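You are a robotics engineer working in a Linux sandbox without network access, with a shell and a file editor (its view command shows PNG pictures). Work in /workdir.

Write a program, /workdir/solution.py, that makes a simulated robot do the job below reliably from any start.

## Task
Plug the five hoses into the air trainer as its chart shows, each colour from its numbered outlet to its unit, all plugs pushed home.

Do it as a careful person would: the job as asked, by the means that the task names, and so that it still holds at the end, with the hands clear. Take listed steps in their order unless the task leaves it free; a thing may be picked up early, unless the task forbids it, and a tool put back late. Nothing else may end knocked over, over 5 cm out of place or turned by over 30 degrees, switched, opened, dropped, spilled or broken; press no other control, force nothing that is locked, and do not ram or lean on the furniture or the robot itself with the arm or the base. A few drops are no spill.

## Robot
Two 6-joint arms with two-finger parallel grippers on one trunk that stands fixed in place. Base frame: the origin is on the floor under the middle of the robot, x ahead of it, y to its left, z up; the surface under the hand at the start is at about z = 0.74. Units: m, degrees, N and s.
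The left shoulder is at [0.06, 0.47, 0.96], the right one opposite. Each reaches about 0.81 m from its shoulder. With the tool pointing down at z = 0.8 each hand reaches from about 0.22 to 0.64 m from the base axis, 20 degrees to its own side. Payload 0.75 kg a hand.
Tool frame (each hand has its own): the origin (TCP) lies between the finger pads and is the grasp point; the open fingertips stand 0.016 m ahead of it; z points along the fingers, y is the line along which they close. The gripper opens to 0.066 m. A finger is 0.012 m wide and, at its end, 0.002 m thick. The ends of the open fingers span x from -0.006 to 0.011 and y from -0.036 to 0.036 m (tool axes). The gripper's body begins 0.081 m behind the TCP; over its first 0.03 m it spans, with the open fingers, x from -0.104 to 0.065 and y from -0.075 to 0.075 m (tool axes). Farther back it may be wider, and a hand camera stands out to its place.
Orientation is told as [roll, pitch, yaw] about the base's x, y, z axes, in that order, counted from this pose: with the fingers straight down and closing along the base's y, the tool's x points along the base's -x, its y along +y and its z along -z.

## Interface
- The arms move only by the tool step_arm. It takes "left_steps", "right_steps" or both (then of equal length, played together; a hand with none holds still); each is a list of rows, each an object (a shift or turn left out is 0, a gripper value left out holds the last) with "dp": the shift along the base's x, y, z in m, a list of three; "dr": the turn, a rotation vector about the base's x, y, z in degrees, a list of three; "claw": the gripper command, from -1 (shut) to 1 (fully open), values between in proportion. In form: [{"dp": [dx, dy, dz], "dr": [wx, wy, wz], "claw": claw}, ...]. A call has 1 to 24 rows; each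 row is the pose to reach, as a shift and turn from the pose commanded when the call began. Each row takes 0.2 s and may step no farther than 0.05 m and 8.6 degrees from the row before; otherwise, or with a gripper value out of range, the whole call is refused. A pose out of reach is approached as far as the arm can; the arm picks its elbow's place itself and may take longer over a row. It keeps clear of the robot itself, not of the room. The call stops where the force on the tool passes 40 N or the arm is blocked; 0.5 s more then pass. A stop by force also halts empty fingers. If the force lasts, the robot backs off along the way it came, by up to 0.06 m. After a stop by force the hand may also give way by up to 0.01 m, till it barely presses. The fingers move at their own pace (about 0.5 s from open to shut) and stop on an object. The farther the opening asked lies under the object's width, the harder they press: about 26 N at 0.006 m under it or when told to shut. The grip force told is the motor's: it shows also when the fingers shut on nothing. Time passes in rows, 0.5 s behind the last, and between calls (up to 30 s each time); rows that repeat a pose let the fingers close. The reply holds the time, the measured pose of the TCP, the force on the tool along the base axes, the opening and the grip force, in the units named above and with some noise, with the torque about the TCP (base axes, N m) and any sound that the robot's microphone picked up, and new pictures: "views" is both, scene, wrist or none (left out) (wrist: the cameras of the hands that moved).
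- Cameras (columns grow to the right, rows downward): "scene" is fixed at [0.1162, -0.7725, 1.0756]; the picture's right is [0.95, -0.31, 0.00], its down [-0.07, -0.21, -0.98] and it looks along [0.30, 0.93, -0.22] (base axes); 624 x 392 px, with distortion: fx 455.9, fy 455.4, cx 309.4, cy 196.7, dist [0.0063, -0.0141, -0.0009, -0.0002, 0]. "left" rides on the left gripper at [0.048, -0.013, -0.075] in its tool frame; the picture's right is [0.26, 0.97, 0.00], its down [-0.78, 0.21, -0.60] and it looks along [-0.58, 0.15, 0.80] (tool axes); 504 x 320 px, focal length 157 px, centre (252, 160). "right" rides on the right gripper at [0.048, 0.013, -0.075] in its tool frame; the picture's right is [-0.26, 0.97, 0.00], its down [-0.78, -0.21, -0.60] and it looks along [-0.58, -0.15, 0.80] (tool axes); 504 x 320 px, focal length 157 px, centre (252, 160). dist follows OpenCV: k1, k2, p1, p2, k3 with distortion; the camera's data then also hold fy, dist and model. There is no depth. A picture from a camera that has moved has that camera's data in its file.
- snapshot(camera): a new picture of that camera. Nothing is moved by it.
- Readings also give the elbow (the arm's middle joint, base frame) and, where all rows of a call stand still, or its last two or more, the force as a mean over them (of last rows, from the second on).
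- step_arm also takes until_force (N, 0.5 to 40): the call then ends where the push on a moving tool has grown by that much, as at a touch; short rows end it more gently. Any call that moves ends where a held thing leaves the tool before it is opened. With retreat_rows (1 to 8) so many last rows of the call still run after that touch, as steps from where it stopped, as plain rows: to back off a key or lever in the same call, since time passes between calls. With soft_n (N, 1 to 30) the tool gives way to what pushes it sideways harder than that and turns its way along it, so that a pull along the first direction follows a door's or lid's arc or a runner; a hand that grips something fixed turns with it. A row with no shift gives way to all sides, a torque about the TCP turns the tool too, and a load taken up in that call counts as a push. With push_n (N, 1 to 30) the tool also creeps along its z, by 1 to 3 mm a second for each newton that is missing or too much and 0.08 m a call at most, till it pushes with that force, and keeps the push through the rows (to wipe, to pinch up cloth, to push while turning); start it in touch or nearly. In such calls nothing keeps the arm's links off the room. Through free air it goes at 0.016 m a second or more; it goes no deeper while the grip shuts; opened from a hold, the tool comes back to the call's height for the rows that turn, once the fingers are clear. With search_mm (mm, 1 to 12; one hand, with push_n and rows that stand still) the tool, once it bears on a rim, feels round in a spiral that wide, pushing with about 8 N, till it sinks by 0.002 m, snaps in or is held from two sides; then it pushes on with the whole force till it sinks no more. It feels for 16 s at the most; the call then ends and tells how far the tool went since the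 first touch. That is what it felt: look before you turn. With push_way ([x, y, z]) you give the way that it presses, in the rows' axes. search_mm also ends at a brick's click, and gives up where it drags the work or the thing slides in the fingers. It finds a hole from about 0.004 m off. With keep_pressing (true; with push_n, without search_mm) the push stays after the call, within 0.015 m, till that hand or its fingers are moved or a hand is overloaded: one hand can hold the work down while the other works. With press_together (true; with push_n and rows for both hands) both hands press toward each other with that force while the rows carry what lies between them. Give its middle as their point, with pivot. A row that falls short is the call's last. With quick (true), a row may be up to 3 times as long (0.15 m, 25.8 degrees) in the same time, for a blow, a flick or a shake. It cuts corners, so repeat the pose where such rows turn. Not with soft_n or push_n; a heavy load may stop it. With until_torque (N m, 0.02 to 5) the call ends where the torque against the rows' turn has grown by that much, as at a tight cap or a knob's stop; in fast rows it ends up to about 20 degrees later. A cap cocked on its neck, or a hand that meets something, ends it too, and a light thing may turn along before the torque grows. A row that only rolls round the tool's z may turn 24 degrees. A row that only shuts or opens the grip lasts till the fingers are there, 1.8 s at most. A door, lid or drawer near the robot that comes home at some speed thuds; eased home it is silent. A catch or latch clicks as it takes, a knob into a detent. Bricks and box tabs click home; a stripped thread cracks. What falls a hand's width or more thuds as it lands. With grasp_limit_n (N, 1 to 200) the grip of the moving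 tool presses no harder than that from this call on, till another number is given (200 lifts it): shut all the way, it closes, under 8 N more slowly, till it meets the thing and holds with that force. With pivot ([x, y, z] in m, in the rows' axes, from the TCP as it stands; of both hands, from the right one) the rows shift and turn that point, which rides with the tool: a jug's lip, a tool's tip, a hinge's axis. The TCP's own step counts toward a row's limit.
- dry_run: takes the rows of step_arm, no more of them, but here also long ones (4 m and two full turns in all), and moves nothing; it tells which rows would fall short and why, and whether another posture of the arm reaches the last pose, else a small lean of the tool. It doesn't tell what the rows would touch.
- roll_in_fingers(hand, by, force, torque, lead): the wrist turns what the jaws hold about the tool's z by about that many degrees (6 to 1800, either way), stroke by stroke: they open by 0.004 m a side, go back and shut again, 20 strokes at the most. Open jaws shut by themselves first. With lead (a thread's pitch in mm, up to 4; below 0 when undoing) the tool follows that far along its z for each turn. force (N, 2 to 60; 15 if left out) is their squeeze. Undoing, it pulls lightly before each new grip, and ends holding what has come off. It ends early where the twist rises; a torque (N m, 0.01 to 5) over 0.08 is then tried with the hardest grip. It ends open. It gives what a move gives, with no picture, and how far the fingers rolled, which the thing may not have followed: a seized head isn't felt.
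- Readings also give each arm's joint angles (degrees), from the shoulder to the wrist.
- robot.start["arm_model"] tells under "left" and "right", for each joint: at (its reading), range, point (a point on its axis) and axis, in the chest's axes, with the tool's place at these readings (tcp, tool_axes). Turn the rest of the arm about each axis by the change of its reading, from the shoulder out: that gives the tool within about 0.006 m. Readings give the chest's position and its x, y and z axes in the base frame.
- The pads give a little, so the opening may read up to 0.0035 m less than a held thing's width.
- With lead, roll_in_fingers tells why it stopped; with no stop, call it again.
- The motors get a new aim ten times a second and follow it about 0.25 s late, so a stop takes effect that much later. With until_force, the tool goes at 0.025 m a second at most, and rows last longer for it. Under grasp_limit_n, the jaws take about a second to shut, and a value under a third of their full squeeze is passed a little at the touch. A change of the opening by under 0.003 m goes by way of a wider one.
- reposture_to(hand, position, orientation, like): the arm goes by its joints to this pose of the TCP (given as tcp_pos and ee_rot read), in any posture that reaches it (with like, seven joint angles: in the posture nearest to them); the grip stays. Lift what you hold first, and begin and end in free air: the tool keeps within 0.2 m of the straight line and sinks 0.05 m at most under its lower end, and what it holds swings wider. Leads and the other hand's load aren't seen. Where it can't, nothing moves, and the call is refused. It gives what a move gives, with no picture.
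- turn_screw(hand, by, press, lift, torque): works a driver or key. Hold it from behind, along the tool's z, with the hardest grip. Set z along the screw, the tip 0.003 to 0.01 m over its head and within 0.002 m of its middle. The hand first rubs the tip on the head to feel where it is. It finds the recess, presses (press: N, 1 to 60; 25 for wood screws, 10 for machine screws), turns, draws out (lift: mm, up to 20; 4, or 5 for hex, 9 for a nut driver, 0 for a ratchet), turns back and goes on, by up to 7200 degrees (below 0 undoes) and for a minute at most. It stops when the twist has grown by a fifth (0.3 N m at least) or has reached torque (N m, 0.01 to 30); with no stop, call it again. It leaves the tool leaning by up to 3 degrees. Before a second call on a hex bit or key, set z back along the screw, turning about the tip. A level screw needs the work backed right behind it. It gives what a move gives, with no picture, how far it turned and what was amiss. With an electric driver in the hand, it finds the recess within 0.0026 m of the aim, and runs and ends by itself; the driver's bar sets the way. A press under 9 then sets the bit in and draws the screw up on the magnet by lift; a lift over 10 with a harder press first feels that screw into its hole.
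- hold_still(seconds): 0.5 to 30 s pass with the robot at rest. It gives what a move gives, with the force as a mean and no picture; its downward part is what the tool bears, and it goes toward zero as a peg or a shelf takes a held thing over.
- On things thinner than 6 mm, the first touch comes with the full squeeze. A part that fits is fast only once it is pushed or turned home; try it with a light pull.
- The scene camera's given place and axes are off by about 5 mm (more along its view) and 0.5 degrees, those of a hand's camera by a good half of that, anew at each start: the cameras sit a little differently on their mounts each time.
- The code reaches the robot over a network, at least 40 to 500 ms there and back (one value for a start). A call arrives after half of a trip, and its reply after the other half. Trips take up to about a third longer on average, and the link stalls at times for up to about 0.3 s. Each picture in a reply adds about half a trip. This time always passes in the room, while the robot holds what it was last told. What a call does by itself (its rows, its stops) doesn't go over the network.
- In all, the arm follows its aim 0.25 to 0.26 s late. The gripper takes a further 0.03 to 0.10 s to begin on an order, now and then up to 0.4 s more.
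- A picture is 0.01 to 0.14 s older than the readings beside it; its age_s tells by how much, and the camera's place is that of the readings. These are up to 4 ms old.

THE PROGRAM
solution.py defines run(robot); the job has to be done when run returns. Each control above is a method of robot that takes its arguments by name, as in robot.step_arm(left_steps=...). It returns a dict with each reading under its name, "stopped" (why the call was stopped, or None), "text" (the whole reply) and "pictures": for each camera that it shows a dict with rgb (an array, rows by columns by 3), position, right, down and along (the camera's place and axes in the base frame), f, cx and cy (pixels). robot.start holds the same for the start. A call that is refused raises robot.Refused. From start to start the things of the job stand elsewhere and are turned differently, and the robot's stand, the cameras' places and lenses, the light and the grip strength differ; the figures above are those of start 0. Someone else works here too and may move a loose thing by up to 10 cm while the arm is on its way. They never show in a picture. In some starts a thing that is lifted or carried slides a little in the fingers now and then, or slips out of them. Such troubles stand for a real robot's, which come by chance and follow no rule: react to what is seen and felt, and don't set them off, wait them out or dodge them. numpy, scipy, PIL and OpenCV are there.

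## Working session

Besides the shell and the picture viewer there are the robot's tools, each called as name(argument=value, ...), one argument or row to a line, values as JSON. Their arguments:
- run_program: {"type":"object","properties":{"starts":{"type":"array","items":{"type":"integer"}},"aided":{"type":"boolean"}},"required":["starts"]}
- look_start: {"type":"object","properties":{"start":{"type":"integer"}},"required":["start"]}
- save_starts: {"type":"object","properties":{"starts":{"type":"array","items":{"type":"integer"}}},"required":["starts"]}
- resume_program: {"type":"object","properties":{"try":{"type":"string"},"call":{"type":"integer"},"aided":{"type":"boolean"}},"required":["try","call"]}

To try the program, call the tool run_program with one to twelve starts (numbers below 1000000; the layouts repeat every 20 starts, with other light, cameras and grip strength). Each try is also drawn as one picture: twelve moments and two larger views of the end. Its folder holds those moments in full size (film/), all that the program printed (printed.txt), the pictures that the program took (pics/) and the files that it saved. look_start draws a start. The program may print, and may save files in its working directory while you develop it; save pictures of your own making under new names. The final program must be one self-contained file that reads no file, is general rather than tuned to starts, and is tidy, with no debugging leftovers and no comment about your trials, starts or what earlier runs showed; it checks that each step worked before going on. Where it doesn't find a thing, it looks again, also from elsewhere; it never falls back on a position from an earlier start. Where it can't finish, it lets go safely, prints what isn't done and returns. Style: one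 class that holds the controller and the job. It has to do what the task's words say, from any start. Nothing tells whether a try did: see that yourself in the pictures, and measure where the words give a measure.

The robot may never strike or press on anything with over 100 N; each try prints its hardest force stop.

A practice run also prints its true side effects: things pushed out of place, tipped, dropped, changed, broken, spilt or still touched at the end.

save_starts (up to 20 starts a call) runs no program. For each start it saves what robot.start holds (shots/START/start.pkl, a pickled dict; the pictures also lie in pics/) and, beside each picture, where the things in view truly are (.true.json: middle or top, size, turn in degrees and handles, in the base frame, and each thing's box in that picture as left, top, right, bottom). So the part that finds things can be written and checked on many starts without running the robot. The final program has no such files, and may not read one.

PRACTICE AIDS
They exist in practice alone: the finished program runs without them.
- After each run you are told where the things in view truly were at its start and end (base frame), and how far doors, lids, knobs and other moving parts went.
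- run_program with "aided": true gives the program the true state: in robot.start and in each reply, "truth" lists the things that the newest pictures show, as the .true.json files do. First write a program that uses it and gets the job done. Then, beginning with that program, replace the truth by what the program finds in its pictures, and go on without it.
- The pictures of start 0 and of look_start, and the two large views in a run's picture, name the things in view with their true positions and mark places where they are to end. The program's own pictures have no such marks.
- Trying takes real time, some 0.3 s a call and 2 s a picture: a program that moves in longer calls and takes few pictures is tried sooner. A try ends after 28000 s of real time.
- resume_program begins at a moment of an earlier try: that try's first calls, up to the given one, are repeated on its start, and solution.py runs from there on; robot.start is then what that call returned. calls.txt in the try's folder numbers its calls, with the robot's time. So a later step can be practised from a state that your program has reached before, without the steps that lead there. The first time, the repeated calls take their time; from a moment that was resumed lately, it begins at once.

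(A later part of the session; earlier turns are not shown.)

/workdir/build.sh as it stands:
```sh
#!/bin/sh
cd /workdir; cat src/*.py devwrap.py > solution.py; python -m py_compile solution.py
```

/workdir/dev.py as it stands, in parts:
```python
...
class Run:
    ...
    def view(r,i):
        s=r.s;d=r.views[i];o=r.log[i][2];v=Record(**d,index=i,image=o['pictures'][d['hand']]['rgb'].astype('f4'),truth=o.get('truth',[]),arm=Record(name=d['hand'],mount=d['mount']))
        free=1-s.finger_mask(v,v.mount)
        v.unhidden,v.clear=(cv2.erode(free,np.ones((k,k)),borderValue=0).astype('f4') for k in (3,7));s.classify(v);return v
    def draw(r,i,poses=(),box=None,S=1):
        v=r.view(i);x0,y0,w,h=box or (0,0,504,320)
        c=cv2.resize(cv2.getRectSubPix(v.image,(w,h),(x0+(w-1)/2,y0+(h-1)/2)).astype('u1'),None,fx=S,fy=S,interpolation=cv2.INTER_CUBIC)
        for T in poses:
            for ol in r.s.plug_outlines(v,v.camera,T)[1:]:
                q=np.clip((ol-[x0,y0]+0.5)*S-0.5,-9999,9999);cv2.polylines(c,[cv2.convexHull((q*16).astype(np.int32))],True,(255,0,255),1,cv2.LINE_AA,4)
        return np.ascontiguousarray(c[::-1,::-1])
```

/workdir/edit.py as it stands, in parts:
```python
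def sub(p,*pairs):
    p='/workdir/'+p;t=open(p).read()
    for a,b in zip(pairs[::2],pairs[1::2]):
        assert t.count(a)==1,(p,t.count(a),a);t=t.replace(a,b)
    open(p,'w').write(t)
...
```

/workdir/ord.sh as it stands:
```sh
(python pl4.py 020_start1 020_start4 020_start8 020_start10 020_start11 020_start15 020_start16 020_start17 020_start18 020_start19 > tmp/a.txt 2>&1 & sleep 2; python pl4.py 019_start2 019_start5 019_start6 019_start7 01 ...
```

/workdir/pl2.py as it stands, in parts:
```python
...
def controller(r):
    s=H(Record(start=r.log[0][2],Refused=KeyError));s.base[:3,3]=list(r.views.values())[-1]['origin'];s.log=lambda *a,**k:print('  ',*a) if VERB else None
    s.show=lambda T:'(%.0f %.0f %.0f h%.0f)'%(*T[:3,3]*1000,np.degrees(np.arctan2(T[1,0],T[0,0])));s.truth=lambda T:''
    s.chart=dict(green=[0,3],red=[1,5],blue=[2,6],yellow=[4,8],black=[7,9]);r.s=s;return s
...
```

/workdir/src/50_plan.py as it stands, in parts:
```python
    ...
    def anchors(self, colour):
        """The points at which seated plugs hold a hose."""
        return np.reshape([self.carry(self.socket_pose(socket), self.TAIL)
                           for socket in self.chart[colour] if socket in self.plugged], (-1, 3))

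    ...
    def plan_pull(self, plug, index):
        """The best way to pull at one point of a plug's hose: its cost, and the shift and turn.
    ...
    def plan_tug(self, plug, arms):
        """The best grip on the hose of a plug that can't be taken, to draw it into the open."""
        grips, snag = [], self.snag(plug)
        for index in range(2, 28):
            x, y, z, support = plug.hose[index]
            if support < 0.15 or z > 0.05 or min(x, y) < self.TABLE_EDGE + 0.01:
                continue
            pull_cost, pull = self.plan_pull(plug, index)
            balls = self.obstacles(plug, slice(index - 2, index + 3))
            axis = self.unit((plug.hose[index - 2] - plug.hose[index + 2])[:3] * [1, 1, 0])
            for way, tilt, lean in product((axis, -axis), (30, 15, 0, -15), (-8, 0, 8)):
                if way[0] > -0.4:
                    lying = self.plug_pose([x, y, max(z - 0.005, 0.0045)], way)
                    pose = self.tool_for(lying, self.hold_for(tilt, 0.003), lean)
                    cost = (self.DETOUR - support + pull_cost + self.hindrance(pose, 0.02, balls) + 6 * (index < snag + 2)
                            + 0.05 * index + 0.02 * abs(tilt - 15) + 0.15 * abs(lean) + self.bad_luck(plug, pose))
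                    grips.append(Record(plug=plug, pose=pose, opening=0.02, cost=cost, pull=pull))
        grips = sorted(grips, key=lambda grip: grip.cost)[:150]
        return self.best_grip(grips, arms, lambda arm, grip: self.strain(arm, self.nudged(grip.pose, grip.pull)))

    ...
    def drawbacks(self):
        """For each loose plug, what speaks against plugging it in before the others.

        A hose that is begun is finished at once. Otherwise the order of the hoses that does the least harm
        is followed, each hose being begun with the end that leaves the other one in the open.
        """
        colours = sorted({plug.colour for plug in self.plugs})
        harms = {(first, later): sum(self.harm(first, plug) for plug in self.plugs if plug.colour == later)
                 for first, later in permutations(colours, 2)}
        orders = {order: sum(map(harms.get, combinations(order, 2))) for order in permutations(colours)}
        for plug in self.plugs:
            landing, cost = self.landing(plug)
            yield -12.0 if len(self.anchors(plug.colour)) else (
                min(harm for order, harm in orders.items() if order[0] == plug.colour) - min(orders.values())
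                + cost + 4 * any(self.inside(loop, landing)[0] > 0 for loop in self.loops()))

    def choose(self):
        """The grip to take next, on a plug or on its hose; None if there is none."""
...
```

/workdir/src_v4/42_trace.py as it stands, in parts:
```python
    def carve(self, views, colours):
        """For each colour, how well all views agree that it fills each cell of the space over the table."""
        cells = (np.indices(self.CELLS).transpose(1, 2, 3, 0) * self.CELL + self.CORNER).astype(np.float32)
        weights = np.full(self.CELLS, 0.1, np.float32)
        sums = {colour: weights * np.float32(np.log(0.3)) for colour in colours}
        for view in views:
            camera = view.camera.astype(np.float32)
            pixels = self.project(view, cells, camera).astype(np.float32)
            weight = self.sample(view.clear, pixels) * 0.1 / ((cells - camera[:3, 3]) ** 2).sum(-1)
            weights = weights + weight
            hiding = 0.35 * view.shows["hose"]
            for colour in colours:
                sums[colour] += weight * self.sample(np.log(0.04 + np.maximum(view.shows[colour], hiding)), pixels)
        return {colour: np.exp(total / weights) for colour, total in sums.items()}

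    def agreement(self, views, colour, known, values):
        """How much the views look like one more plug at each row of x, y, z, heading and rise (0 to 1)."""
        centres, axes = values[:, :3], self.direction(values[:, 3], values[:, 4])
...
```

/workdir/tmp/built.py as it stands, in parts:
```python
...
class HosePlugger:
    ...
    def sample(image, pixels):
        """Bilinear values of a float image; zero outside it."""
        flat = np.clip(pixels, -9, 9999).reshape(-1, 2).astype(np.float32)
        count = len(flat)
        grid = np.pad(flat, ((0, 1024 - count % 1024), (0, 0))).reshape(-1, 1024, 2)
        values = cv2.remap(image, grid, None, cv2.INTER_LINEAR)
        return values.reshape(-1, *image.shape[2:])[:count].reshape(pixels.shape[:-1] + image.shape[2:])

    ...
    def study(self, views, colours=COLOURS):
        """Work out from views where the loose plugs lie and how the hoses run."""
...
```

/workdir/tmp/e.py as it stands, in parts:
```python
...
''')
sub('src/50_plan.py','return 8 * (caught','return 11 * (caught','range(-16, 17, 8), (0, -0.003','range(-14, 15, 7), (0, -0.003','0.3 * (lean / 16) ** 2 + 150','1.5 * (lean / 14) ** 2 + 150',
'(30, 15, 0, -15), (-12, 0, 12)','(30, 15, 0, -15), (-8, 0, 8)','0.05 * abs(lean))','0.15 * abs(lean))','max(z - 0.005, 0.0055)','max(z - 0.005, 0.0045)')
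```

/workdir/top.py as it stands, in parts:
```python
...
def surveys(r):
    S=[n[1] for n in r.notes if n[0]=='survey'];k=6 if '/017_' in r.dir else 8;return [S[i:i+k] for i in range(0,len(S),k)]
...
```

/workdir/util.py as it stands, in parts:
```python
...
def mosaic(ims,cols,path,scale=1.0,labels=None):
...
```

```bash
cd /workdir && cat > t1.py <<'E'
from edit import *
sub('src/50_plan.py',"""            yield -12.0 if len(self.anchors(plug.colour)) else (
                min(harm for order, harm in orders.items() if order[0] == plug.colour) - min(orders.values())
                + cost + 4""","""            harm = min(harm for order, harm in orders.items() if order[0] == plug.colour) - min(orders.values())
            yield -12.0 if len(self.anchors(plug.colour)) else (
                2.5 * harm + cost + 4""")
E
python t1.py && ./build.sh; sh ord.sh | grep -E "T|7\(|4\(|^[0-9]+ [^b]|^[0-9]+ blue"; cat > t2.py <<'E'
from pl2 import *
np.set_printoptions(precision=3,suppress=True)
r=Run('020_start17');s=controller(r);I=surveys(r)[0];s.study([r.view(i) for i in I]);s.choose();c='black'
s.plugs=[p for p in s.plugs if p.colour!=c];l,q=s.SOCKET_Y[s.chart[c]];K=np.array([[-.034,l],[-.055,l-.005],[-.14,.45*l+.55*q],[-.14,q+.03],[-.06,q],[-.034,q]]);u=np.linspace(0,5,46);s.hoses[c]=np.c_[np.interp(u,range(6),K[:,0]),np.interp(u,range(6),K[:,1]),np.interp(u,range(6),[.048,.046,.025,.025,.046,.048]),np.ones(46)];s.plugged.update({k:c for k in s.chart[c]})
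p=[p for p in s.plugs if p.socket==4][0]
for i in range(3,28,3): print(i,p.hose[i],*s.plan_pull(p,i))
E
python t2.py
```

```text
1 black7(4+0) yellow8(0+1) blue6(0+0) green3(0+0) red5(0+1)
10 black9(1+0) yellow4(0+0) blue6(0+0) green3(0+1) red5(0+2)
11 black9(1+3) yellow8(0+0) blue6(0+0) green0T(0+6) red5(0+0)
17 black9(1+0) green3(5+0) yellow4T(8+8) blue6(0+0) red5(0+1)
18 black9(0+0) yellow8T(0+6) blue6(0+0) green3(0+0) red5T(0+6)
7 black9(2+1) blue6(1+0) yellow4T(0+7) red5r(0+4) green3(0+1)
9 yellow8(0+0) black7(4+0) green3(0+0) blue6(0+0) red5(0+0)
13 yellow8(0+1) black7(4+0) green3(0+0) blue6(0+2) red5(0+3)
3 black7(4+1) yellow8(0+1) blue6(0+0) green3(0+0) red5r(0+4)
3 [-0.1   -0.036  0.007  0.231] 1.1063406107217335 [-0.12 -0.05  0.    0.    0.    0.  ]
6 [-0.114 -0.052  0.007  0.146] 1.1063406107217335 [-0.12 -0.05  0.    0.    0.    0.  ]
9 [-0.112 -0.074  0.007  0.05 ] 1.1858808521501691 [-0.12 -0.05  0.    0.    0.    0.  ]
12 [-0.092 -0.083  0.007  0.081] 1.2669512811280343 [-0.12 -0.05  0.    0.    0.    0.  ]
15 [-0.07  -0.082  0.007  0.189] 2.607047201310502 [-0.07  0.    0.    0.    0.    1.  ]
18 [-0.048 -0.077  0.007  0.888] 2.5785704389556114 [-0.092 -0.092  0.     0.     0.     0.   ]
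21 [-0.032 -0.063  0.007  0.11 ] 2.2101625680616306 [-0.12 -0.05  0.    0.    0.    0.  ]
24 [-0.029 -0.041  0.007  0.05 ] 1.4467563497459182 [-0.13  0.    0.    0.    0.    0.  ]
27 [-0.044 -0.025  0.007  0.183] 1.534506349745918 [-0.13  0.    0.    0.    0.    0.  ]
```

```bash
cd /workdir && cat > tr2.py <<'E'
"trace quality on first and a middle survey"
from pl2 import *
for d in sys.argv[1:]:
    r=Run(d);s=controller(r);out=[]
    for I in surveys(r)[0:4:3]:
        V=[r.view(i) for i in I];s.plugged=V[0].plugged;s.study(V);o=V[0].origin
        for c in s.COLOURS:
            T=[o+t['centre'] for v in V for t in v.truth if t['name']==c+' trainer hose'];h=s.hoses.get(c)
            if h is None: out.append(c+' NONE');continue
            e=min(np.linalg.norm(h[:,:2].mean(0)-T[0][:2]),np.linalg.norm((h[:,:2].max(0)+h[:,:2].min(0))/2-T[0][:2]))*1000
            out.append('%s %.2f%s'%(c[:3],np.median(h[:,3]),'!%d'%e if e>12 else ''))
        out.append('|')
    print(d[9:],' '.join(out),flush=True)
E
cat > all.sh <<'E'
(python $1 020_start1 020_start4 020_start8 020_start10 020_start11 020_start15 020_start16 020_start17 020_start18 > tmp/a.txt 2>&1 & sleep 2; python $1 019_start2 019_start5 019_start6 019_start7 019_start9 019_start12 019_start13 019_start14 020_start19 > tmp/b.txt 2>&1; wait); cat tmp/a.txt tmp/b.txt | head -${2:-40}
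E
sh all.sh tr2.py; cat > t2.py <<'E'
from pl2 import *
r=Run('020_start17');s=controller(r);I=surveys(r)[0];ims=[]
for i in (I[0],I[4],I[5]):
    v=r.view(i);ims+=[r.draw(i,(),(0,0,504,230),1.3),cv2.resize(np.dstack([v.shows['yellow'],v.shows['yellow'],v.shows['brass']])[:230][::-1,::-1]*255,None,fx=1.3,fy=1.3).astype('u1')]
mosaic(ims,2,'tmp/m.png',1,range(6))
E
python t2.py
```

```text
1 red 0.63 gre 0.31 blu 0.58 yel 0.30 bla 0.00 | red 0.65 gre 0.32 blu 0.54 yel 0.31 bla 0.00!31 |
4 red 0.68 gre 0.47 blu 0.56 yel 0.34 bla 0.41 | red 0.74 gre 0.45 blu 0.54 yel 0.33 bla 0.42 |
8 red 0.74 gre 0.30 blu 0.55 yel 0.23 bla 0.33 | red 0.72 gre 0.30 blu 0.55 yel 0.29 bla 0.40 |
10 red 0.71 gre 0.30 blu 0.54 yel 0.30 bla 0.29 | red 0.70 gre 0.27 blu 0.50 yel 0.26 bla 0.30 |
11 red 0.71 gre 0.47 blu 0.53 yel 0.23 bla 0.41 | red 0.48 gre 0.45 blu 0.52 yel 0.18 bla 0.41 |
15 red 0.72 gre 0.44 blu 0.55 yel 0.22 bla 0.39 | red 0.73 gre 0.45 blu 0.55 yel 0.26 bla 0.47 |
16 red 0.72 gre 0.35 blu 0.52 yel 0.26 bla 0.41 | red 0.72 gre 0.37 blu 0.53 yel 0.21 bla 0.40 |
17 red 0.64 gre 0.41 blu 0.54 yel 0.12!74 bla 0.45 | red 0.63 gre 0.35 blu 0.49 yel 0.23 bla 0.43 |
18 red 0.66 gre 0.40 blu 0.47 yel 0.15!71 bla 0.39 | red 0.69 gre 0.32 blu 0.55 yel 0.30!56 bla 0.30 |
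2 red 0.70 gre 0.33 blu 0.58 yel 0.27 bla 0.43 | red 0.71 gre 0.56 blu 0.54 yel 0.24 bla 0.46 |
5 red 0.68 gre 0.32 blu 0.52 yel 0.20 bla 0.38 | red 0.68 gre 0.34 blu 0.53 yel 0.34 bla 0.42 |
6 red 0.69 gre 0.41 blu 0.44 yel 0.24 bla 0.37 | red 0.70 gre 0.38 blu 0.54 yel 0.20 bla 0.40 |
7 red 0.68 gre 0.30 blu 0.44 yel 0.09!70 bla 0.32 | red 0.69 gre 0.30 blu 0.44 yel 0.23 bla 0.38 |
9 red 0.69 gre 0.38 blu 0.51 yel 0.23 bla 0.30 | red 0.69 gre 0.35 blu 0.56 yel 0.23 bla 0.39 |
12 red 0.66 gre 0.37 blu 0.47 yel 0.18 bla 0.29 | red 0.66 gre 0.38 blu 0.47 yel 0.19 bla 0.31 |
13 red 0.72 gre 0.41 blu 0.50 yel 0.29 bla 0.39 | red 0.67 gre 0.39 blu 0.53 yel 0.24 bla 0.33 |
14 red 0.64 gre 0.33 blu 0.51 yel 0.23 bla 0.35 | red 0.66 gre 0.34 blu 0.55 yel 0.34 bla 0.38 |
19 red 0.67 gre 0.46 blu 0.58 yel 0.26 bla 0.37 | red 0.64!13 gre 0.46 blu 0.60 yel 0.32 bla 0.36 |
```

View /workdir/tmp/m.png

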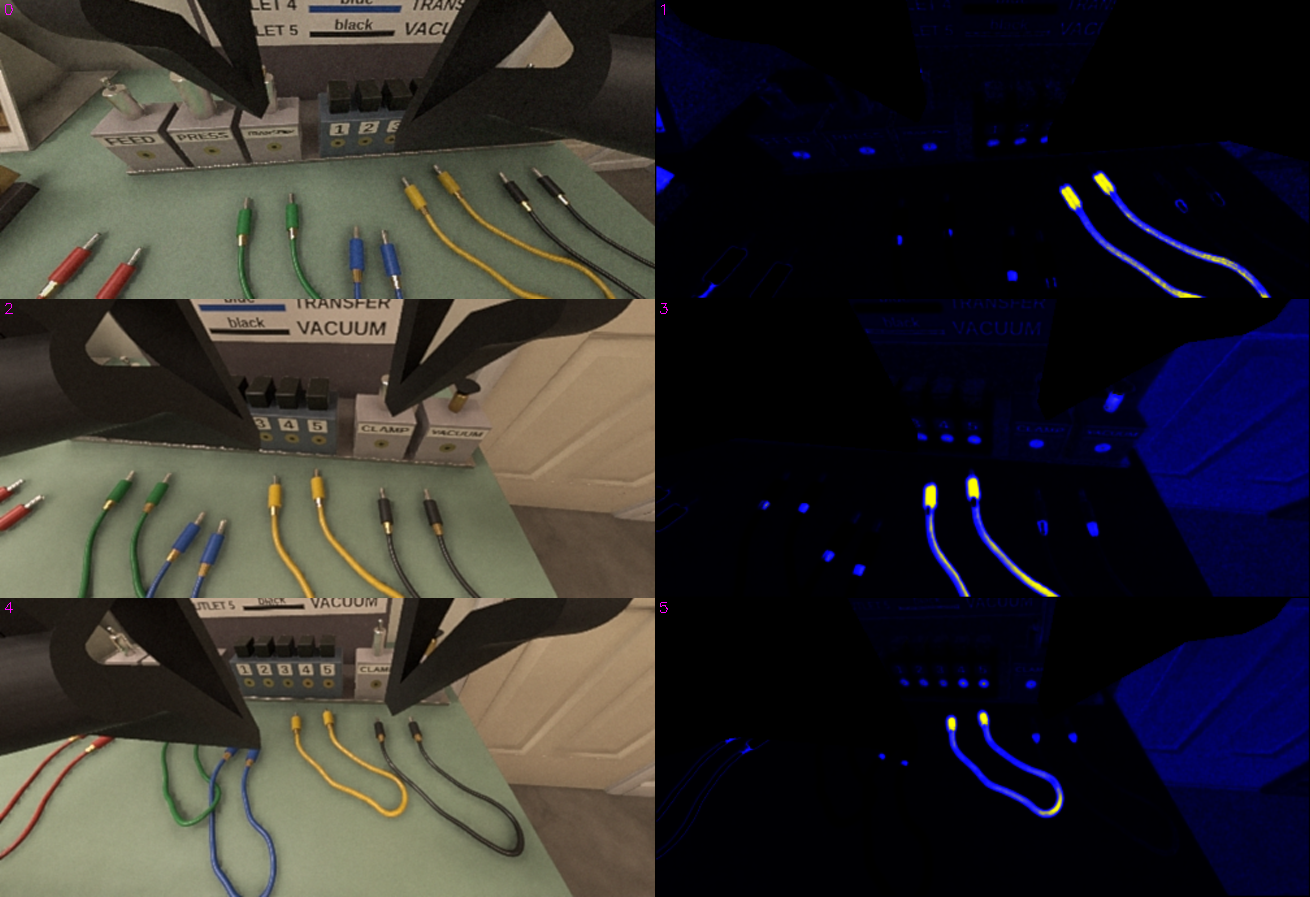

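```bash
cd /workdir && cat > t1.py <<'E'
from edit import *
sub('src/42_trace.py','''            hiding = 0.35 * view.shows["hose"]
            for colour in colours:
                sums[colour] += weight * self.sample(np.log(0.04 + np.maximum(view.shows[colour], hiding)), pixels)
''','''            for colour in colours:
                # Another hose may hide this one, and a thin yellow one blurs into the tone of brass.
                shown = np.max([view.shows[colour], 0.35 * view.shows["hose"],
                                0.5 * view.shows["brass"] * (colour == "yellow")], 0)
                sums[colour] += weight * self.sample(np.log(0.04 + shown), pixels)
''')
sub('src/50_plan.py',"if support < 0.15 or","if support < 0.2 or")
E
python t1.py && ./build.sh; sh all.sh tr2.py | grep -o -E "^[0-9]+|yel [^ ]+|[a-z]+ [0-9.]+![0-9]+" | tr '\n' ' '; echo; sh ord.sh | grep -E "T|7\(|4\(|^[0-9]+ [^b]|^[0-9]+ blue"
```

```text
1 yel 0.49 yel 0.48 bla 0.00!31 4 yel 0.48 yel 0.51 8 yel 0.50 yel 0.49 10 yel 0.45 yel 0.51 11 yel 0.46 yel 0.44 15 yel 0.35 yel 0.47 16 yel 0.47 yel 0.46 17 yel 0.47 yel 0.51 18 yel 0.47 yel 0.47 2 yel 0.48 yel 0.46 5 yel 0.48 yel 0.52 6 yel 0.46 yel 0.47 7 yel 0.44 yel 0.45 9 yel 0.50 yel 0.47 12 yel 0.41 yel 0.45 13 yel 0.50 yel 0.48 14 yel 0.47 yel 0.53 19 yel 0.45 red 0.64!13 yel 0.54 
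1 black7(4+0) yellow8(0+1) blue6(0+0) green3(0+0) red5(0+1)
10 black9(1+0) yellow4(0+0) blue6(0+0) green3(0+1) red5(0+2)
11 black9(1+3) yellow8(0+0) blue6(0+0) green0T(0+6) red5(0+0)
17 black9(1+0) green3(5+0) yellow8T(0+7) blue6(0+0) red5(0+1)
18 black9(0+0) yellow8(0+0) blue6(0+0) green3(0+0) red5T(0+6)
9 yellow8(0+0) black7(4+0) green3(0+0) blue6(0+0) red5(0+0)
13 yellow8(0+1) black7(4+0) green3(0+0) blue6(0+2) red5(0+3)
3 black7(4+1) yellow8(0+1) blue6(0+0) green3(0+0) red5r(0+4)
```

```bash
cd /workdir && ./build.sh && wc -l src/*.py devwrap.py && cat devwrap.py
```

```text
  102 src/00_head.py
  123 src/10_geom.py
  151 src/20_loc.py
   96 src/25_gp.py
  102 src/30_move.py
  118 src/35_start.py
   47 src/40_see.py
  120 src/42_trace.py
   52 src/45_plugfit.py
  305 src/50_plan.py
  376 src/60_job.py
   54 devwrap.py
 1646 total


# ---- development only
import pickle as _pickle, traceback as _tb, time as _time
class _Logged:
    def __init__(s, robot):
        s._r = robot; s.start = robot.start; s.Refused = robot.Refused; s.log = [0]; s.out = open('calls.pkl', 'wb'); _pickle.dump(('start', {}, robot.start), s.out); s.last = robot.start; s.notes = []; s.truth = []; s.t = 0; s.views = {}; s.troubles = 0; s.takes = []
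    def __getattr__(s, name):
        def call(**k):
            o = getattr(s._r, name)(**k); s.log.append(0); _pickle.dump((name, k, o), s.out); s.last = o; s.t = o.get('t', s.t)
            if o.get('pictures'): s.truth = o.get('truth', [])
            x = [l for l in o['text'].split('\n') if l.startswith('heard') and l != 'heard: snap']
            if x: print(len(s.log) - 1, x, file=_F)
            return o
        return call
_F = None
def _log(self, *a, view=None, pose=None, views=None, plugs=None):
    r = self.robot; print(len(r.log) - 1, *a, file=_F, flush=True)
    if a[0] in ('TROUBLE',): r.troubles += 1
    if a[0] == 'TAKE':
        r.takes.append(len(self.plugged))
        if r.takes[-9:].count(r.takes[-1]) == 9: raise KeyError('dev stop')
    if view is not None: r.notes.append((a[0], view.index, [pose]))
    for v in views or []: r.notes.append((a[0], v.index, [p.pose for p in plugs]))
def _show(self, T):
    return '(%.1f %.1f %.1f h%.0f p%.0f)' % (*T[:3, 3] * 1000, np.degrees(np.arctan2(T[1, 0], T[0, 0])), np.degrees(np.arcsin(T[2, 0])))
def _origin(self):
    b = self.base[:3, 3]; return np.array([round(b[0] / .05) * .05, round((b[1] - .003) / .05) * .05 + .003, -.74])
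def _truth(self, T):
    P = [t for t in self.robot.truth if 'plug' in t['name']]
    if not P: return ''
    t = min(P, key=lambda t: np.linalg.norm(_origin(self) + t['centre'] - T[:3, 3]))
    return 'true(%.1f %.1f %.1f h%.0f p%.0f)' % (*(_origin(self) + t['centre'] - .002 * T[:3, 0]) * 1000, t['yaw'] + 90, t['tilt'] - 90)
_photo = HosePlugger.photograph
def _photograph(self, arm):
    v = _photo(self, arm); v.index = len(self.robot.log) - 1; return v
_loc = HosePlugger.locate
def _locate(self, v):
    _loc(self, v)
    self.robot.views[v.index] = dict(hand=v.arm.name, focal=v.focal, centre=v.centre, opening=v.opening, camera=v.camera, tool=v.tool, mount=v.arm.mount, located=v.located, origin=_origin(self), plugged=dict(self.plugged))
    if not v.located: _log(self, 'not located')
    return v
HosePlugger.log = _log; HosePlugger.show = _show; HosePlugger.truth = _truth; HosePlugger.photograph = _photograph; HosePlugger.locate = _locate
def run(robot):
    global _F
    np.set_printoptions(precision=2, suppress=True, linewidth=200)
    _F = open('dev.txt', 'w'); r = _Logged(robot); t0 = _time.time(); s = HosePlugger(r)
    try:
        s.run()
    except Exception:
        print(_tb.format_exc()); print(_tb.format_exc(), file=_F)
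    finally:
        print('plugged', len(s.plugged), 'troubles', getattr(r, 'troubles', 0) if 'troubles' in vars(r) else 0, 'real %.0f cpu %.0f mem %d' % (_time.time() - t0, _time.process_time(), __import__('resource').getrusage(0).ru_maxrss / 1024))
        _F.close(); r.out.close(); _pickle.dump((None, r.notes, r.views), open('log.pkl', 'wb'))
```

```bash
cd /workdir && cat src/60_job.py
```

```text
    # ------------------------------------------------------------------ looking

    def survey(self, first, rise=0.0):
        """Look over the table with both hands, this one first."""
        views = []
        for arm in sorted(self.arms, key=lambda arm: arm is not first):
            self.working = arm
            for x, y, z, tilt in ((-0.085, 0.06, 0.22, 12), (-0.21, 0.07, 0.2, 14), (-0.135, 0.27, 0.17, 30)):
                pose = self.station(arm, x, 0.04 + (y + rise) * arm.side, z + rise, tilt, -20 * arm.side)
                self.move(arm, self.within_reach(arm, pose), self.FULL_OPENING, 0.035)
                views.append(self.look(arm))
            self.park(arm)
            views.append(self.look(arm))
        self.study(views)
        self.log("survey", self.plugged, len(self.plugs), views=self.views, plugs=self.plugs)

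    def seek(self, plug):
        """Look from several sides at the place where a plug seems to be hidden."""
        target = np.clip(plug.pose[:3, 3], [-0.2, -0.33, 0], [-0.02, 0.36, 0])
        self.working = arm = self.arm_for(target[1])
        views = [self.look_at(arm, target, [back, aside * arm.side, 0.1], tilt)
                 for back, aside, tilt in ((-0.07, -0.02, 25), (-0.02, 0.02, 5), (-0.05, 0.07, 20))]
        self.park(arm)
        self.study(self.views + views, [plug.colour])
        self.log("seek", plug.colour, target, views=views, plugs=self.plugs)

    def look_again(self, grip):
        """Look from close by at what is to be taken, and plan the grip on it anew."""
        arm, old = grip.arm, grip.plug
        above = self.backed(grip.pose, self.APPROACH)
        self.move(arm, self.within_reach(arm, self.raised(above, 0.13)), 0.05)
        self.move(arm, self.within_reach(arm, self.raised(above, 0.085)))
        view = self.look(arm)
        self.study(self.views + [view], [old.colour])
        plug = min((plug for plug in self.plugs if plug.colour == old.colour),
                   key=lambda plug: np.linalg.norm((plug.pose - old.pose)[:3, 3]), default=None)
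        if grip.pull is None and not (plug and plug.score and np.linalg.norm((plug.pose - old.pose)[:3, 3]) < 0.015):
            body = self.project(view, self.carry(old.pose, np.outer([0, 0.004, 0.008], [1, 0, 0])))
            plug = old if old.score > 0.5 and self.sample(view.shows[old.colour], body).min() > 0.5 else None
        if plug is None:
            raise RuntimeError(f"the {old.colour} plug isn't where it was seen")
        plug.socket = old.socket
        if grip.pull is None:
            self.log("again", self.show(plug.pose), "%.2f" % plug.score)
            self.refine(plug)
            self.log("refined", self.show(plug.pose), self.truth(plug.pose), view=view, pose=plug.pose)
        new = (self.plan_grip if grip.pull is None else self.plan_tug)(plug, [arm])
        if new is None:
            raise RuntimeError(f"the fingers have no room at the {plug.colour} plug")
        self.log("  grip", getattr(new, "tilt", 0), new.opening, getattr(new, "socket", new.pull), "cost %.1f" % new.cost, new.pose[:3, 3] * 1000)
        return new

    def refine(self, plug):
        """Fit a lying plug's outline in the nearest views that show it well."""
        centre, axis = plug.pose[None, :3, 3], plug.pose[None, :3, 0]
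        views = [view for view in self.views if self.likeness(view, plug.colour, centre, axis)[0] > 0.45]
        views = sorted(views, key=lambda view: np.linalg.norm(view.camera[:3, 3] - centre))[:4]
        pose = self.fit_plug([(view, view.camera) for view in views], plug.pose,
                             [0.003, 0.003, 0.002, 0.001, 0.1, 0.15])
        plug.pose = self.plug_pose(pose[:3, 3], pose[:3, 0])

    def measure_hold(self, arm, colour, hold):
        """See how the plug lies in the fingers, where its hose may have tipped it up."""
        view = self.look(arm)
        holds = np.array([self.nudged(hold, np.radians([0, 0, 0, 0, -rise, 0])) for rise in range(0, 91, 5)])
        poses = view.tool @ holds
        alike = self.likeness(view, colour, poses[:, :3, 3], poses[:, :3, 0])
        if alike.max() > 0.42:
            hold = holds[alike.argmax()]
        seen = self.fit_plug([(view, arm.mount)], hold, [0.001, 0.0004, 0.0004, 0.001, 0.07, 0.02])
        self.log("hold", arm.opening, self.show(view.tool @ hold), self.show(view.tool @ seen), self.truth(view.tool @ seen), view=view, pose=view.tool @ seen)
        return seen

    def measure_hold_at_face(self, arm, hold):
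        """The same while the pin stands on the trainer's face, which tells how far ahead it is."""
        view = self.look(arm)
        hold = self.nudged(hold, (0.0008 - self.carry(view.tool @ hold, self.TIP)[0]) * hold[:3, 0])
        seen = self.fit_plug([(view, arm.mount)], hold, [0.0003, 0.0006, 0.002, 0.001, 0.2, 0.05], 20)
        self.log("face", arm.opening, self.show(view.tool @ hold), self.show(view.tool @ seen), self.truth(view.tool @ seen), view=view, pose=view.tool @ seen)
        return seen

    def seat_depth(self, socket, colour):
        """See how deep a plug of this colour sits in a socket; None if there is none."""
        arm, home = self.arm_for(self.SOCKET_Y[socket]), self.socket_pose(socket)
        centres = home[:3, 3] - np.arange(0, 0.0135, 0.001)[:, None] * home[:3, 0]
        for offset, tilt in (([-0.013, 0, 0.042], 10), ([-0.02, 0.03 * arm.side, 0.06], 15)):
            view = self.look_at(arm, home[:3, 3], offset, tilt)
            alike = self.likeness(view, colour, centres, np.tile(home[:3, 0], (len(centres), 1)))
            if view.located and alike.max() > self.SEEN:
                pose = self.fit_plug([(view, view.camera)], self.frame(np.eye(3), centres[alike.argmax()]),
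                                     [0.005, 0.001, 0.0002, 0.001, 0.01, 0.03], 20)
                self.log("seat", socket, colour, "%.2f" % alike.max(), self.show(pose), self.truth(pose), view=view, pose=pose)
                return self.carry(pose, self.TIP)[0]
        self.log("seat", socket, colour, "EMPTY %.2f" % alike.max(), view=view, pose=home)
        return None

    # ----------------------------------------------------------------- handling

    def raised(self, pose, height):
        """The pose straight above another with the TCP at least this high."""
        return self.nudged(pose, np.array([0, 0, max(height - pose[2, 3], 0)]))

    def backed(self, pose, distance):
        """A pose drawn back along the fingers."""
        return self.nudged(pose, -distance * pose[:3, 2])

    def off_table(self, pose, opening):
        """A pose drawn back just so far that the fingertips clear the table."""
        corners = list(product((-0.006, 0.011), (-opening / 2 - 0.002, opening / 2 + 0.002), [0.016]))
        return self.backed(pose, min(self.carry(pose, corners)[:, 2].min() + 0.0003, 0) / pose[2, 2])

    def close_in(self, arm, pose, opening, narrow, approach=APPROACH):
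        """Bring the open fingers down round something, along their own direction."""
        above, near = self.within_reach(arm, self.backed(pose, approach)), self.backed(pose, 0.016)
        if np.linalg.norm((above - self.tool(arm))[:2, 3]) > 0.01:
            self.move(arm, self.within_reach(arm, self.raised(above, 0.085)), opening)
        self.move(arm, above, opening)
        self.move(arm, near, pace=0.012, until_force=self.BUMP)
        self.trim(arm, near, self.PINCH, [0.0012, 0.0012, 0.003], 3)
        goal = self.off_table(pose, narrow)
        self.move(arm, self.backed(self.off_table(pose, opening), 0.001), pace=0.004)
        self.move(arm, goal, narrow, pace=0.001)
        self.log("  at", self.twist(goal, self.tool(arm))[:3] * 1000, arm.force)
        for _ in range(2):
            if arm.force[2] < 8:
                self.trim(arm, goal, self.PINCH, [0.004, 0.004, 0.0012], 1)
        if arm.force[2] > 8:
            self.bear(arm, self.tool(arm), [0, 0, -1])
        self.log("  at", self.twist(goal, self.tool(arm))[:3] * 1000, arm.force)
        if (self.tool(arm) - goal)[2, 3] > 0.003:
            raise RuntimeError("something lies under the fingertips")

    def shut(self, arm, squeeze=200):
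        """Shut the fingers; a stop halts them halfway, so they are then told once more."""
        if self.set_opening(arm, 0, grasp_limit_n=squeeze)["stopped"]:
            self.set_opening(arm, 0)

    @staticmethod
    def check_grip(arm, least=0.011, most=0.0155):
        if not least < arm.opening < most:
            raise RuntimeError(f"the fingers stand {arm.opening:.4f} m apart and have no proper hold")

    def pick_up(self, grip):
        """Take a plug off the table and return its pose in the tool's frame."""
        arm, pose, lying = grip.arm, grip.pose, grip.plug.pose
        self.close_in(arm, pose, grip.opening, 0.018)
        self.shut(arm)
        self.log("  closed", arm.opening)
        self.check_grip(arm, self.FIRM, 0.0142)
        hold = np.linalg.inv(self.tool(arm)) @ self.raised(lying, self.REST_Z)
        hold = self.frame(Rotation.from_euler("y", np.arctan2(-hold[2, 0], hold[0, 0])).as_matrix(),
                          hold[:3, 3] * [1, 0, 1])
        back = np.array([min(-0.085 - pose[0, 3], -0.012), 0, 0]) - 0.012 * lying[:3, 0] * (pose[0, 3] > -0.17)
        for goal in (self.nudged(pose, [0, 0, 0.012] - 0.012 * lying[:3, 0]),
                     self.raised(self.nudged(pose, back), 0.04), self.raised(self.nudged(pose, back), self.CARRY_Z)):
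            self.move(arm, self.within_reach(arm, goal), pace=0.012, until_force=self.BUMP)
        self.check_grip(arm)
        return hold

    def tug(self, grip):
        """Take a hose lightly and draw its plug out to where it can be taken."""
        arm = grip.arm
        self.close_in(arm, grip.pose, grip.opening, 0.013)
        self.shut(arm, 12)
        self.log("  closed", arm.opening)
        self.check_grip(arm, 0.0025, 0.011)
        lifted = self.nudged(grip.pose, np.array([0, 0, 0.006]))
        self.move(arm, lifted)
        self.move(arm, self.nudged(lifted, grip.pull), pace=0.008, until_force=self.BUMP)
        self.move(arm, self.nudged(lifted, grip.pull + [0, 0, 0.022 - lifted[2, 3], 0, 0, 0]), pace=0.008)
        self.let_go(arm)

    def push_home(self, arm, aim, tip):
        """Push ever harder straight into the socket; return whether the pin went in."""
        depths = [-0.002]
        for force in range(1, 24, 2):
            goal = self.nudged(aim, np.array([np.clip(depths[-1] + 0.0015, 0.001, self.PIN_LENGTH + 0.004), 0, 0]))
            reply = self.bear(arm, goal, [force, 0, 0])
            self.log("    push", force, self.carry(self.tool(arm), tip) * 1000, arm.force, arm.opening, "snap" in reply["text"], reply["stopped"] or "")
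            self.check_grip(arm)
            miss = self.carry(self.tool(arm), tip) - self.carry(aim, tip)
            depths.append(miss[0])
            progress = depths[-1] - depths[1]
            if reply["stopped"] or arm.opening < self.FIRM - 0.0003 or miss[0] > self.PIN_LENGTH + 0.004:
                return progress > 0.004
            if "heard: snap" in reply["text"]:
                self.bear(arm, self.nudged(self.tool(arm), np.array([0.0005, 0, 0])), [force + 1, 0, 0])
                return True
            if force >= 11 and progress < 0.002 or force >= 15 and progress < 0.005:
                return False
            if force <= 5 and miss[0] > 0.0015:
                aim = self.nudged(aim, miss * [0, 0.6, 0.3])
        return True

    def draw_back(self, arm, aim, tip):
        """Ease the push off and draw the pin clear of the socket."""
        for force in (0, -3, -6, -9, -12, -15):
            depth = self.carry(self.tool(arm), tip)[0]
            if force and depth < 0.001:
                break
            self.bear(arm, self.nudged(aim, np.array([depth - 0.003, 0, 0])), [force, 0, 0])
        self.bear(arm, self.nudged(aim, np.array([-0.008, 0, 0])), [0, 0, 0])

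    def plug_in(self, grip, hold):
        """Carry a held plug to its socket and push it in; return whether it went in."""
        arm, socket = grip.arm, grip.socket
        strain, lean = self.socket_lean(arm, socket, hold)
        if strain > 6:
            return False

        def aim(depth):
            return self.tool_for(self.socket_pose(socket, depth), hold, lean)

        self.move(arm, self.within_reach(arm, self.raised(aim(-0.05), self.CARRY_Z)), pace=0.018)
        self.move(arm, self.within_reach(arm, self.raised(aim(-0.016), self.CARRY_Z - 0.01)), pace=0.015)
        self.move(arm, aim(-0.011), pace=0.01)
        self.check_grip(arm)
        hold = self.measure_hold(arm, grip.plug.colour, hold)
        for _ in range(3):
            if arm.opening < self.FIRM or self.strain(arm, aim(self.PIN_LENGTH)) > 9:
                break
            tip = self.carry(hold, self.TIP)
            self.move(arm, aim(-0.005), pace=0.005)
            self.trim(arm, aim(-0.002), tip, [0.0012, 0.0007, 0.0007])
            self.log("  aimed", lean, (self.carry(self.tool(arm), tip) - self.carry(aim(0), tip)) * 1000, arm.force)
            at_face = aim(0)
            self.unchecked[socket] = grip.plug.colour
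            if self.push_home(arm, at_face, tip):
                self.bear(arm, self.tool(arm), [2, 0, 0])
                self.let_go(arm)
                return True
            self.bear(arm, self.tool(arm), [3, 0, 0])
            hold = self.measure_hold_at_face(arm, hold)
            self.draw_back(arm, at_face, tip)
        return False

    def push_again(self, socket, depth):
        """Take hold of a plug that stands out of its socket and push it home."""
        pose, arm = self.socket_pose(socket, depth), self.arm_for(self.SOCKET_Y[socket])
        hold = self.hold_for(min((26, 33, 20), key=lambda tilt: self.socket_strain(arm, socket, tilt)))
        self.close_in(arm, self.tool_for(pose, hold, self.socket_lean(arm, socket, hold)[1]), 0.024, 0.02, 0.03)
        self.shut(arm)
        self.check_grip(arm)
        for force in range(5, 20, 2):
            reply = self.bear(arm, self.nudged(self.tool(arm), np.array([0.0005, 0, 0])), [force, 0, 0])
            self.log("    repush", force, self.tool(arm)[:3, 3] * 1000, arm.force, arm.opening, "snap" in reply["text"], reply["stopped"] or "")
            if reply["stopped"] or "heard: snap" in reply["text"] or force > 13 and arm.force[0] < -20:
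                break
        self.bear(arm, self.tool(arm), [2, 0, 0])
        self.let_go(arm)

    def secure(self, socket, colour):
        """Look at a socket and push its plug till it is seen to be home; return whether it is."""
        for slack in (0.0009, 0.0014, 0.002):
            depth = self.seat_depth(socket, colour)
            if depth is None:
                self.plugged.pop(socket, None)
                return False
            self.plugged[socket] = colour
            if depth > self.PIN_LENGTH - slack:
                return True
            self.log("PUSH AGAIN", socket, depth)
            self.push_again(socket, depth)
        return False

    def lay_down(self, grip, hold):
        """Lay a held plug where it can be taken better."""
        arm = grip.arm
        here = self.tool(arm)
        here = self.nudged(here, np.array([min(-0.06 - here[0, 3], 0), 0, 0]))
        self.move(arm, self.within_reach(arm, self.raised(here, self.CARRY_Z)), pace=0.012)
        place, lean = self.resting_place(grip, hold)
        self.log("lay", self.show(place), lean)
        pose = self.nudged(self.tool_for(place, hold, lean), np.array([0, 0, 0.004]))
        self.move(arm, self.within_reach(arm, self.raised(pose, self.CARRY_Z)), pace=0.018)
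        self.move(arm, pose, pace=0.012)
        self.let_go(arm)

    def let_go(self, arm):
        """Open the fingers a little and draw them up, clear of plugs and hoses."""
        self.set_opening(arm, max(arm.opening + 0.005, 0.023))
        pose = self.tool(arm)
        if pose[2, 3] > 0.04:
            pose = self.nudged(pose, 0.02 * self.unit(-pose[:3, 2] * [0.3, 1, 1]))
        else:
            pose = self.backed(pose, self.APPROACH)
        self.move(arm, self.within_reach(arm, pose), pace=0.008)
        self.move(arm, self.within_reach(arm, self.raised(self.nudged(pose, np.array([-0.01, 0, 0])), 0.1)))

    def recover(self, arm):
        """After a failed step, put down whatever the hand holds and raise it."""
        pose = self.tool(arm)
        with suppress(*self.troubles):
            if 0.003 < arm.opening < 0.017 and pose[2, 3] > 0.035:
                pose = self.nudged(pose, np.array([min(-0.11 - pose[0, 3], 0), 0, 0]))
                for goal in (pose, self.nudged(pose, np.array([0, 0, 0.032 - pose[2, 3]]))):
                    self.move(arm, self.within_reach(arm, goal), pace=0.012)
        for _ in range(3):
            with suppress(*self.troubles):
                if self.tool(arm)[2, 3] < 0.09 or arm.opening < 0.017:
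                    self.let_go(arm)

    # ------------------------------------------------------------------ the job

    def check_sockets(self):
        """Make sure of the sockets at which something may have changed."""
        for socket in sorted(self.unchecked):
            self.take_turn(self.arm_for(self.SOCKET_Y[socket]))
            self.home[socket] = self.secure(socket, self.unchecked[socket])
            del self.unchecked[socket]

    def take_turn(self, arm):
        """Make room for an arm by parking the one that worked last."""
        if arm is not self.working:
            self.park(self.working)
        self.working = arm

    def next_grip(self):
        """Look, if need be also from elsewhere, till a plug or a hose can be taken; None if none can."""
        for rise in (0.0, 0.04, -0.02):
            self.survey(self.working, rise)
            grip = self.choose()
            wanted = [grip.plug.colour, *self.plugged.values()] if grip else self.COLOURS
            for plug in [plug for plug in self.plugs if plug.score < 0.4 and plug.colour in wanted]:
                self.seek(plug)
                grip = self.choose()
            if grip:
                return grip
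            self.misses.clear()
        return None

    def handle(self, grip):
        """Bring one plug into its socket, or a step nearer to it."""
        self.working = grip.arm
        self.log("TAKE", grip.plug.colour, grip.plug.socket, getattr(grip, "socket", "tug"), grip.arm.name)
        try:
            grip = self.look_again(grip)
            if grip.pull is not None:
                self.tug(grip)
                return
            hold = self.pick_up(grip)
        finally:
            self.misses.append((grip.plug.colour, grip.pose[:3, 3]))
        if grip.socket is None or not self.plug_in(grip, hold):
            self.lay_down(grip, hold)

    def work(self):
        """Plug in one plug after the other, and look at them all once more at the end."""
        for _ in range(self.ROUNDS):
            try:
                self.check_sockets()
                if len(self.plugged) == len(self.SOCKET_Y):
                    self.unchecked = dict(self.plugged)
                    self.check_sockets()
                    if len(self.plugged) == len(self.SOCKET_Y):
                        return
                grip = self.next_grip()
                if grip is None:
                    return
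                self.handle(grip)
            except self.troubles as trouble:
                self.log("TROUBLE", trouble)
                self.recover(self.working)

    def run(self):
        try:
            self.get_ready()
            self.work()
        except self.troubles as trouble:
            print(f"Not done: no hose is plugged in, because {trouble}.")
            return
        with suppress(*self.troubles):
            self.park(self.working)
        undone = [colour for colour, sockets in self.chart.items() if not all(map(self.home.get, sockets))]
        print(f"Not done: not home at both ends: {', '.join(undone)}." if undone else "All ten plugs are home.")
```

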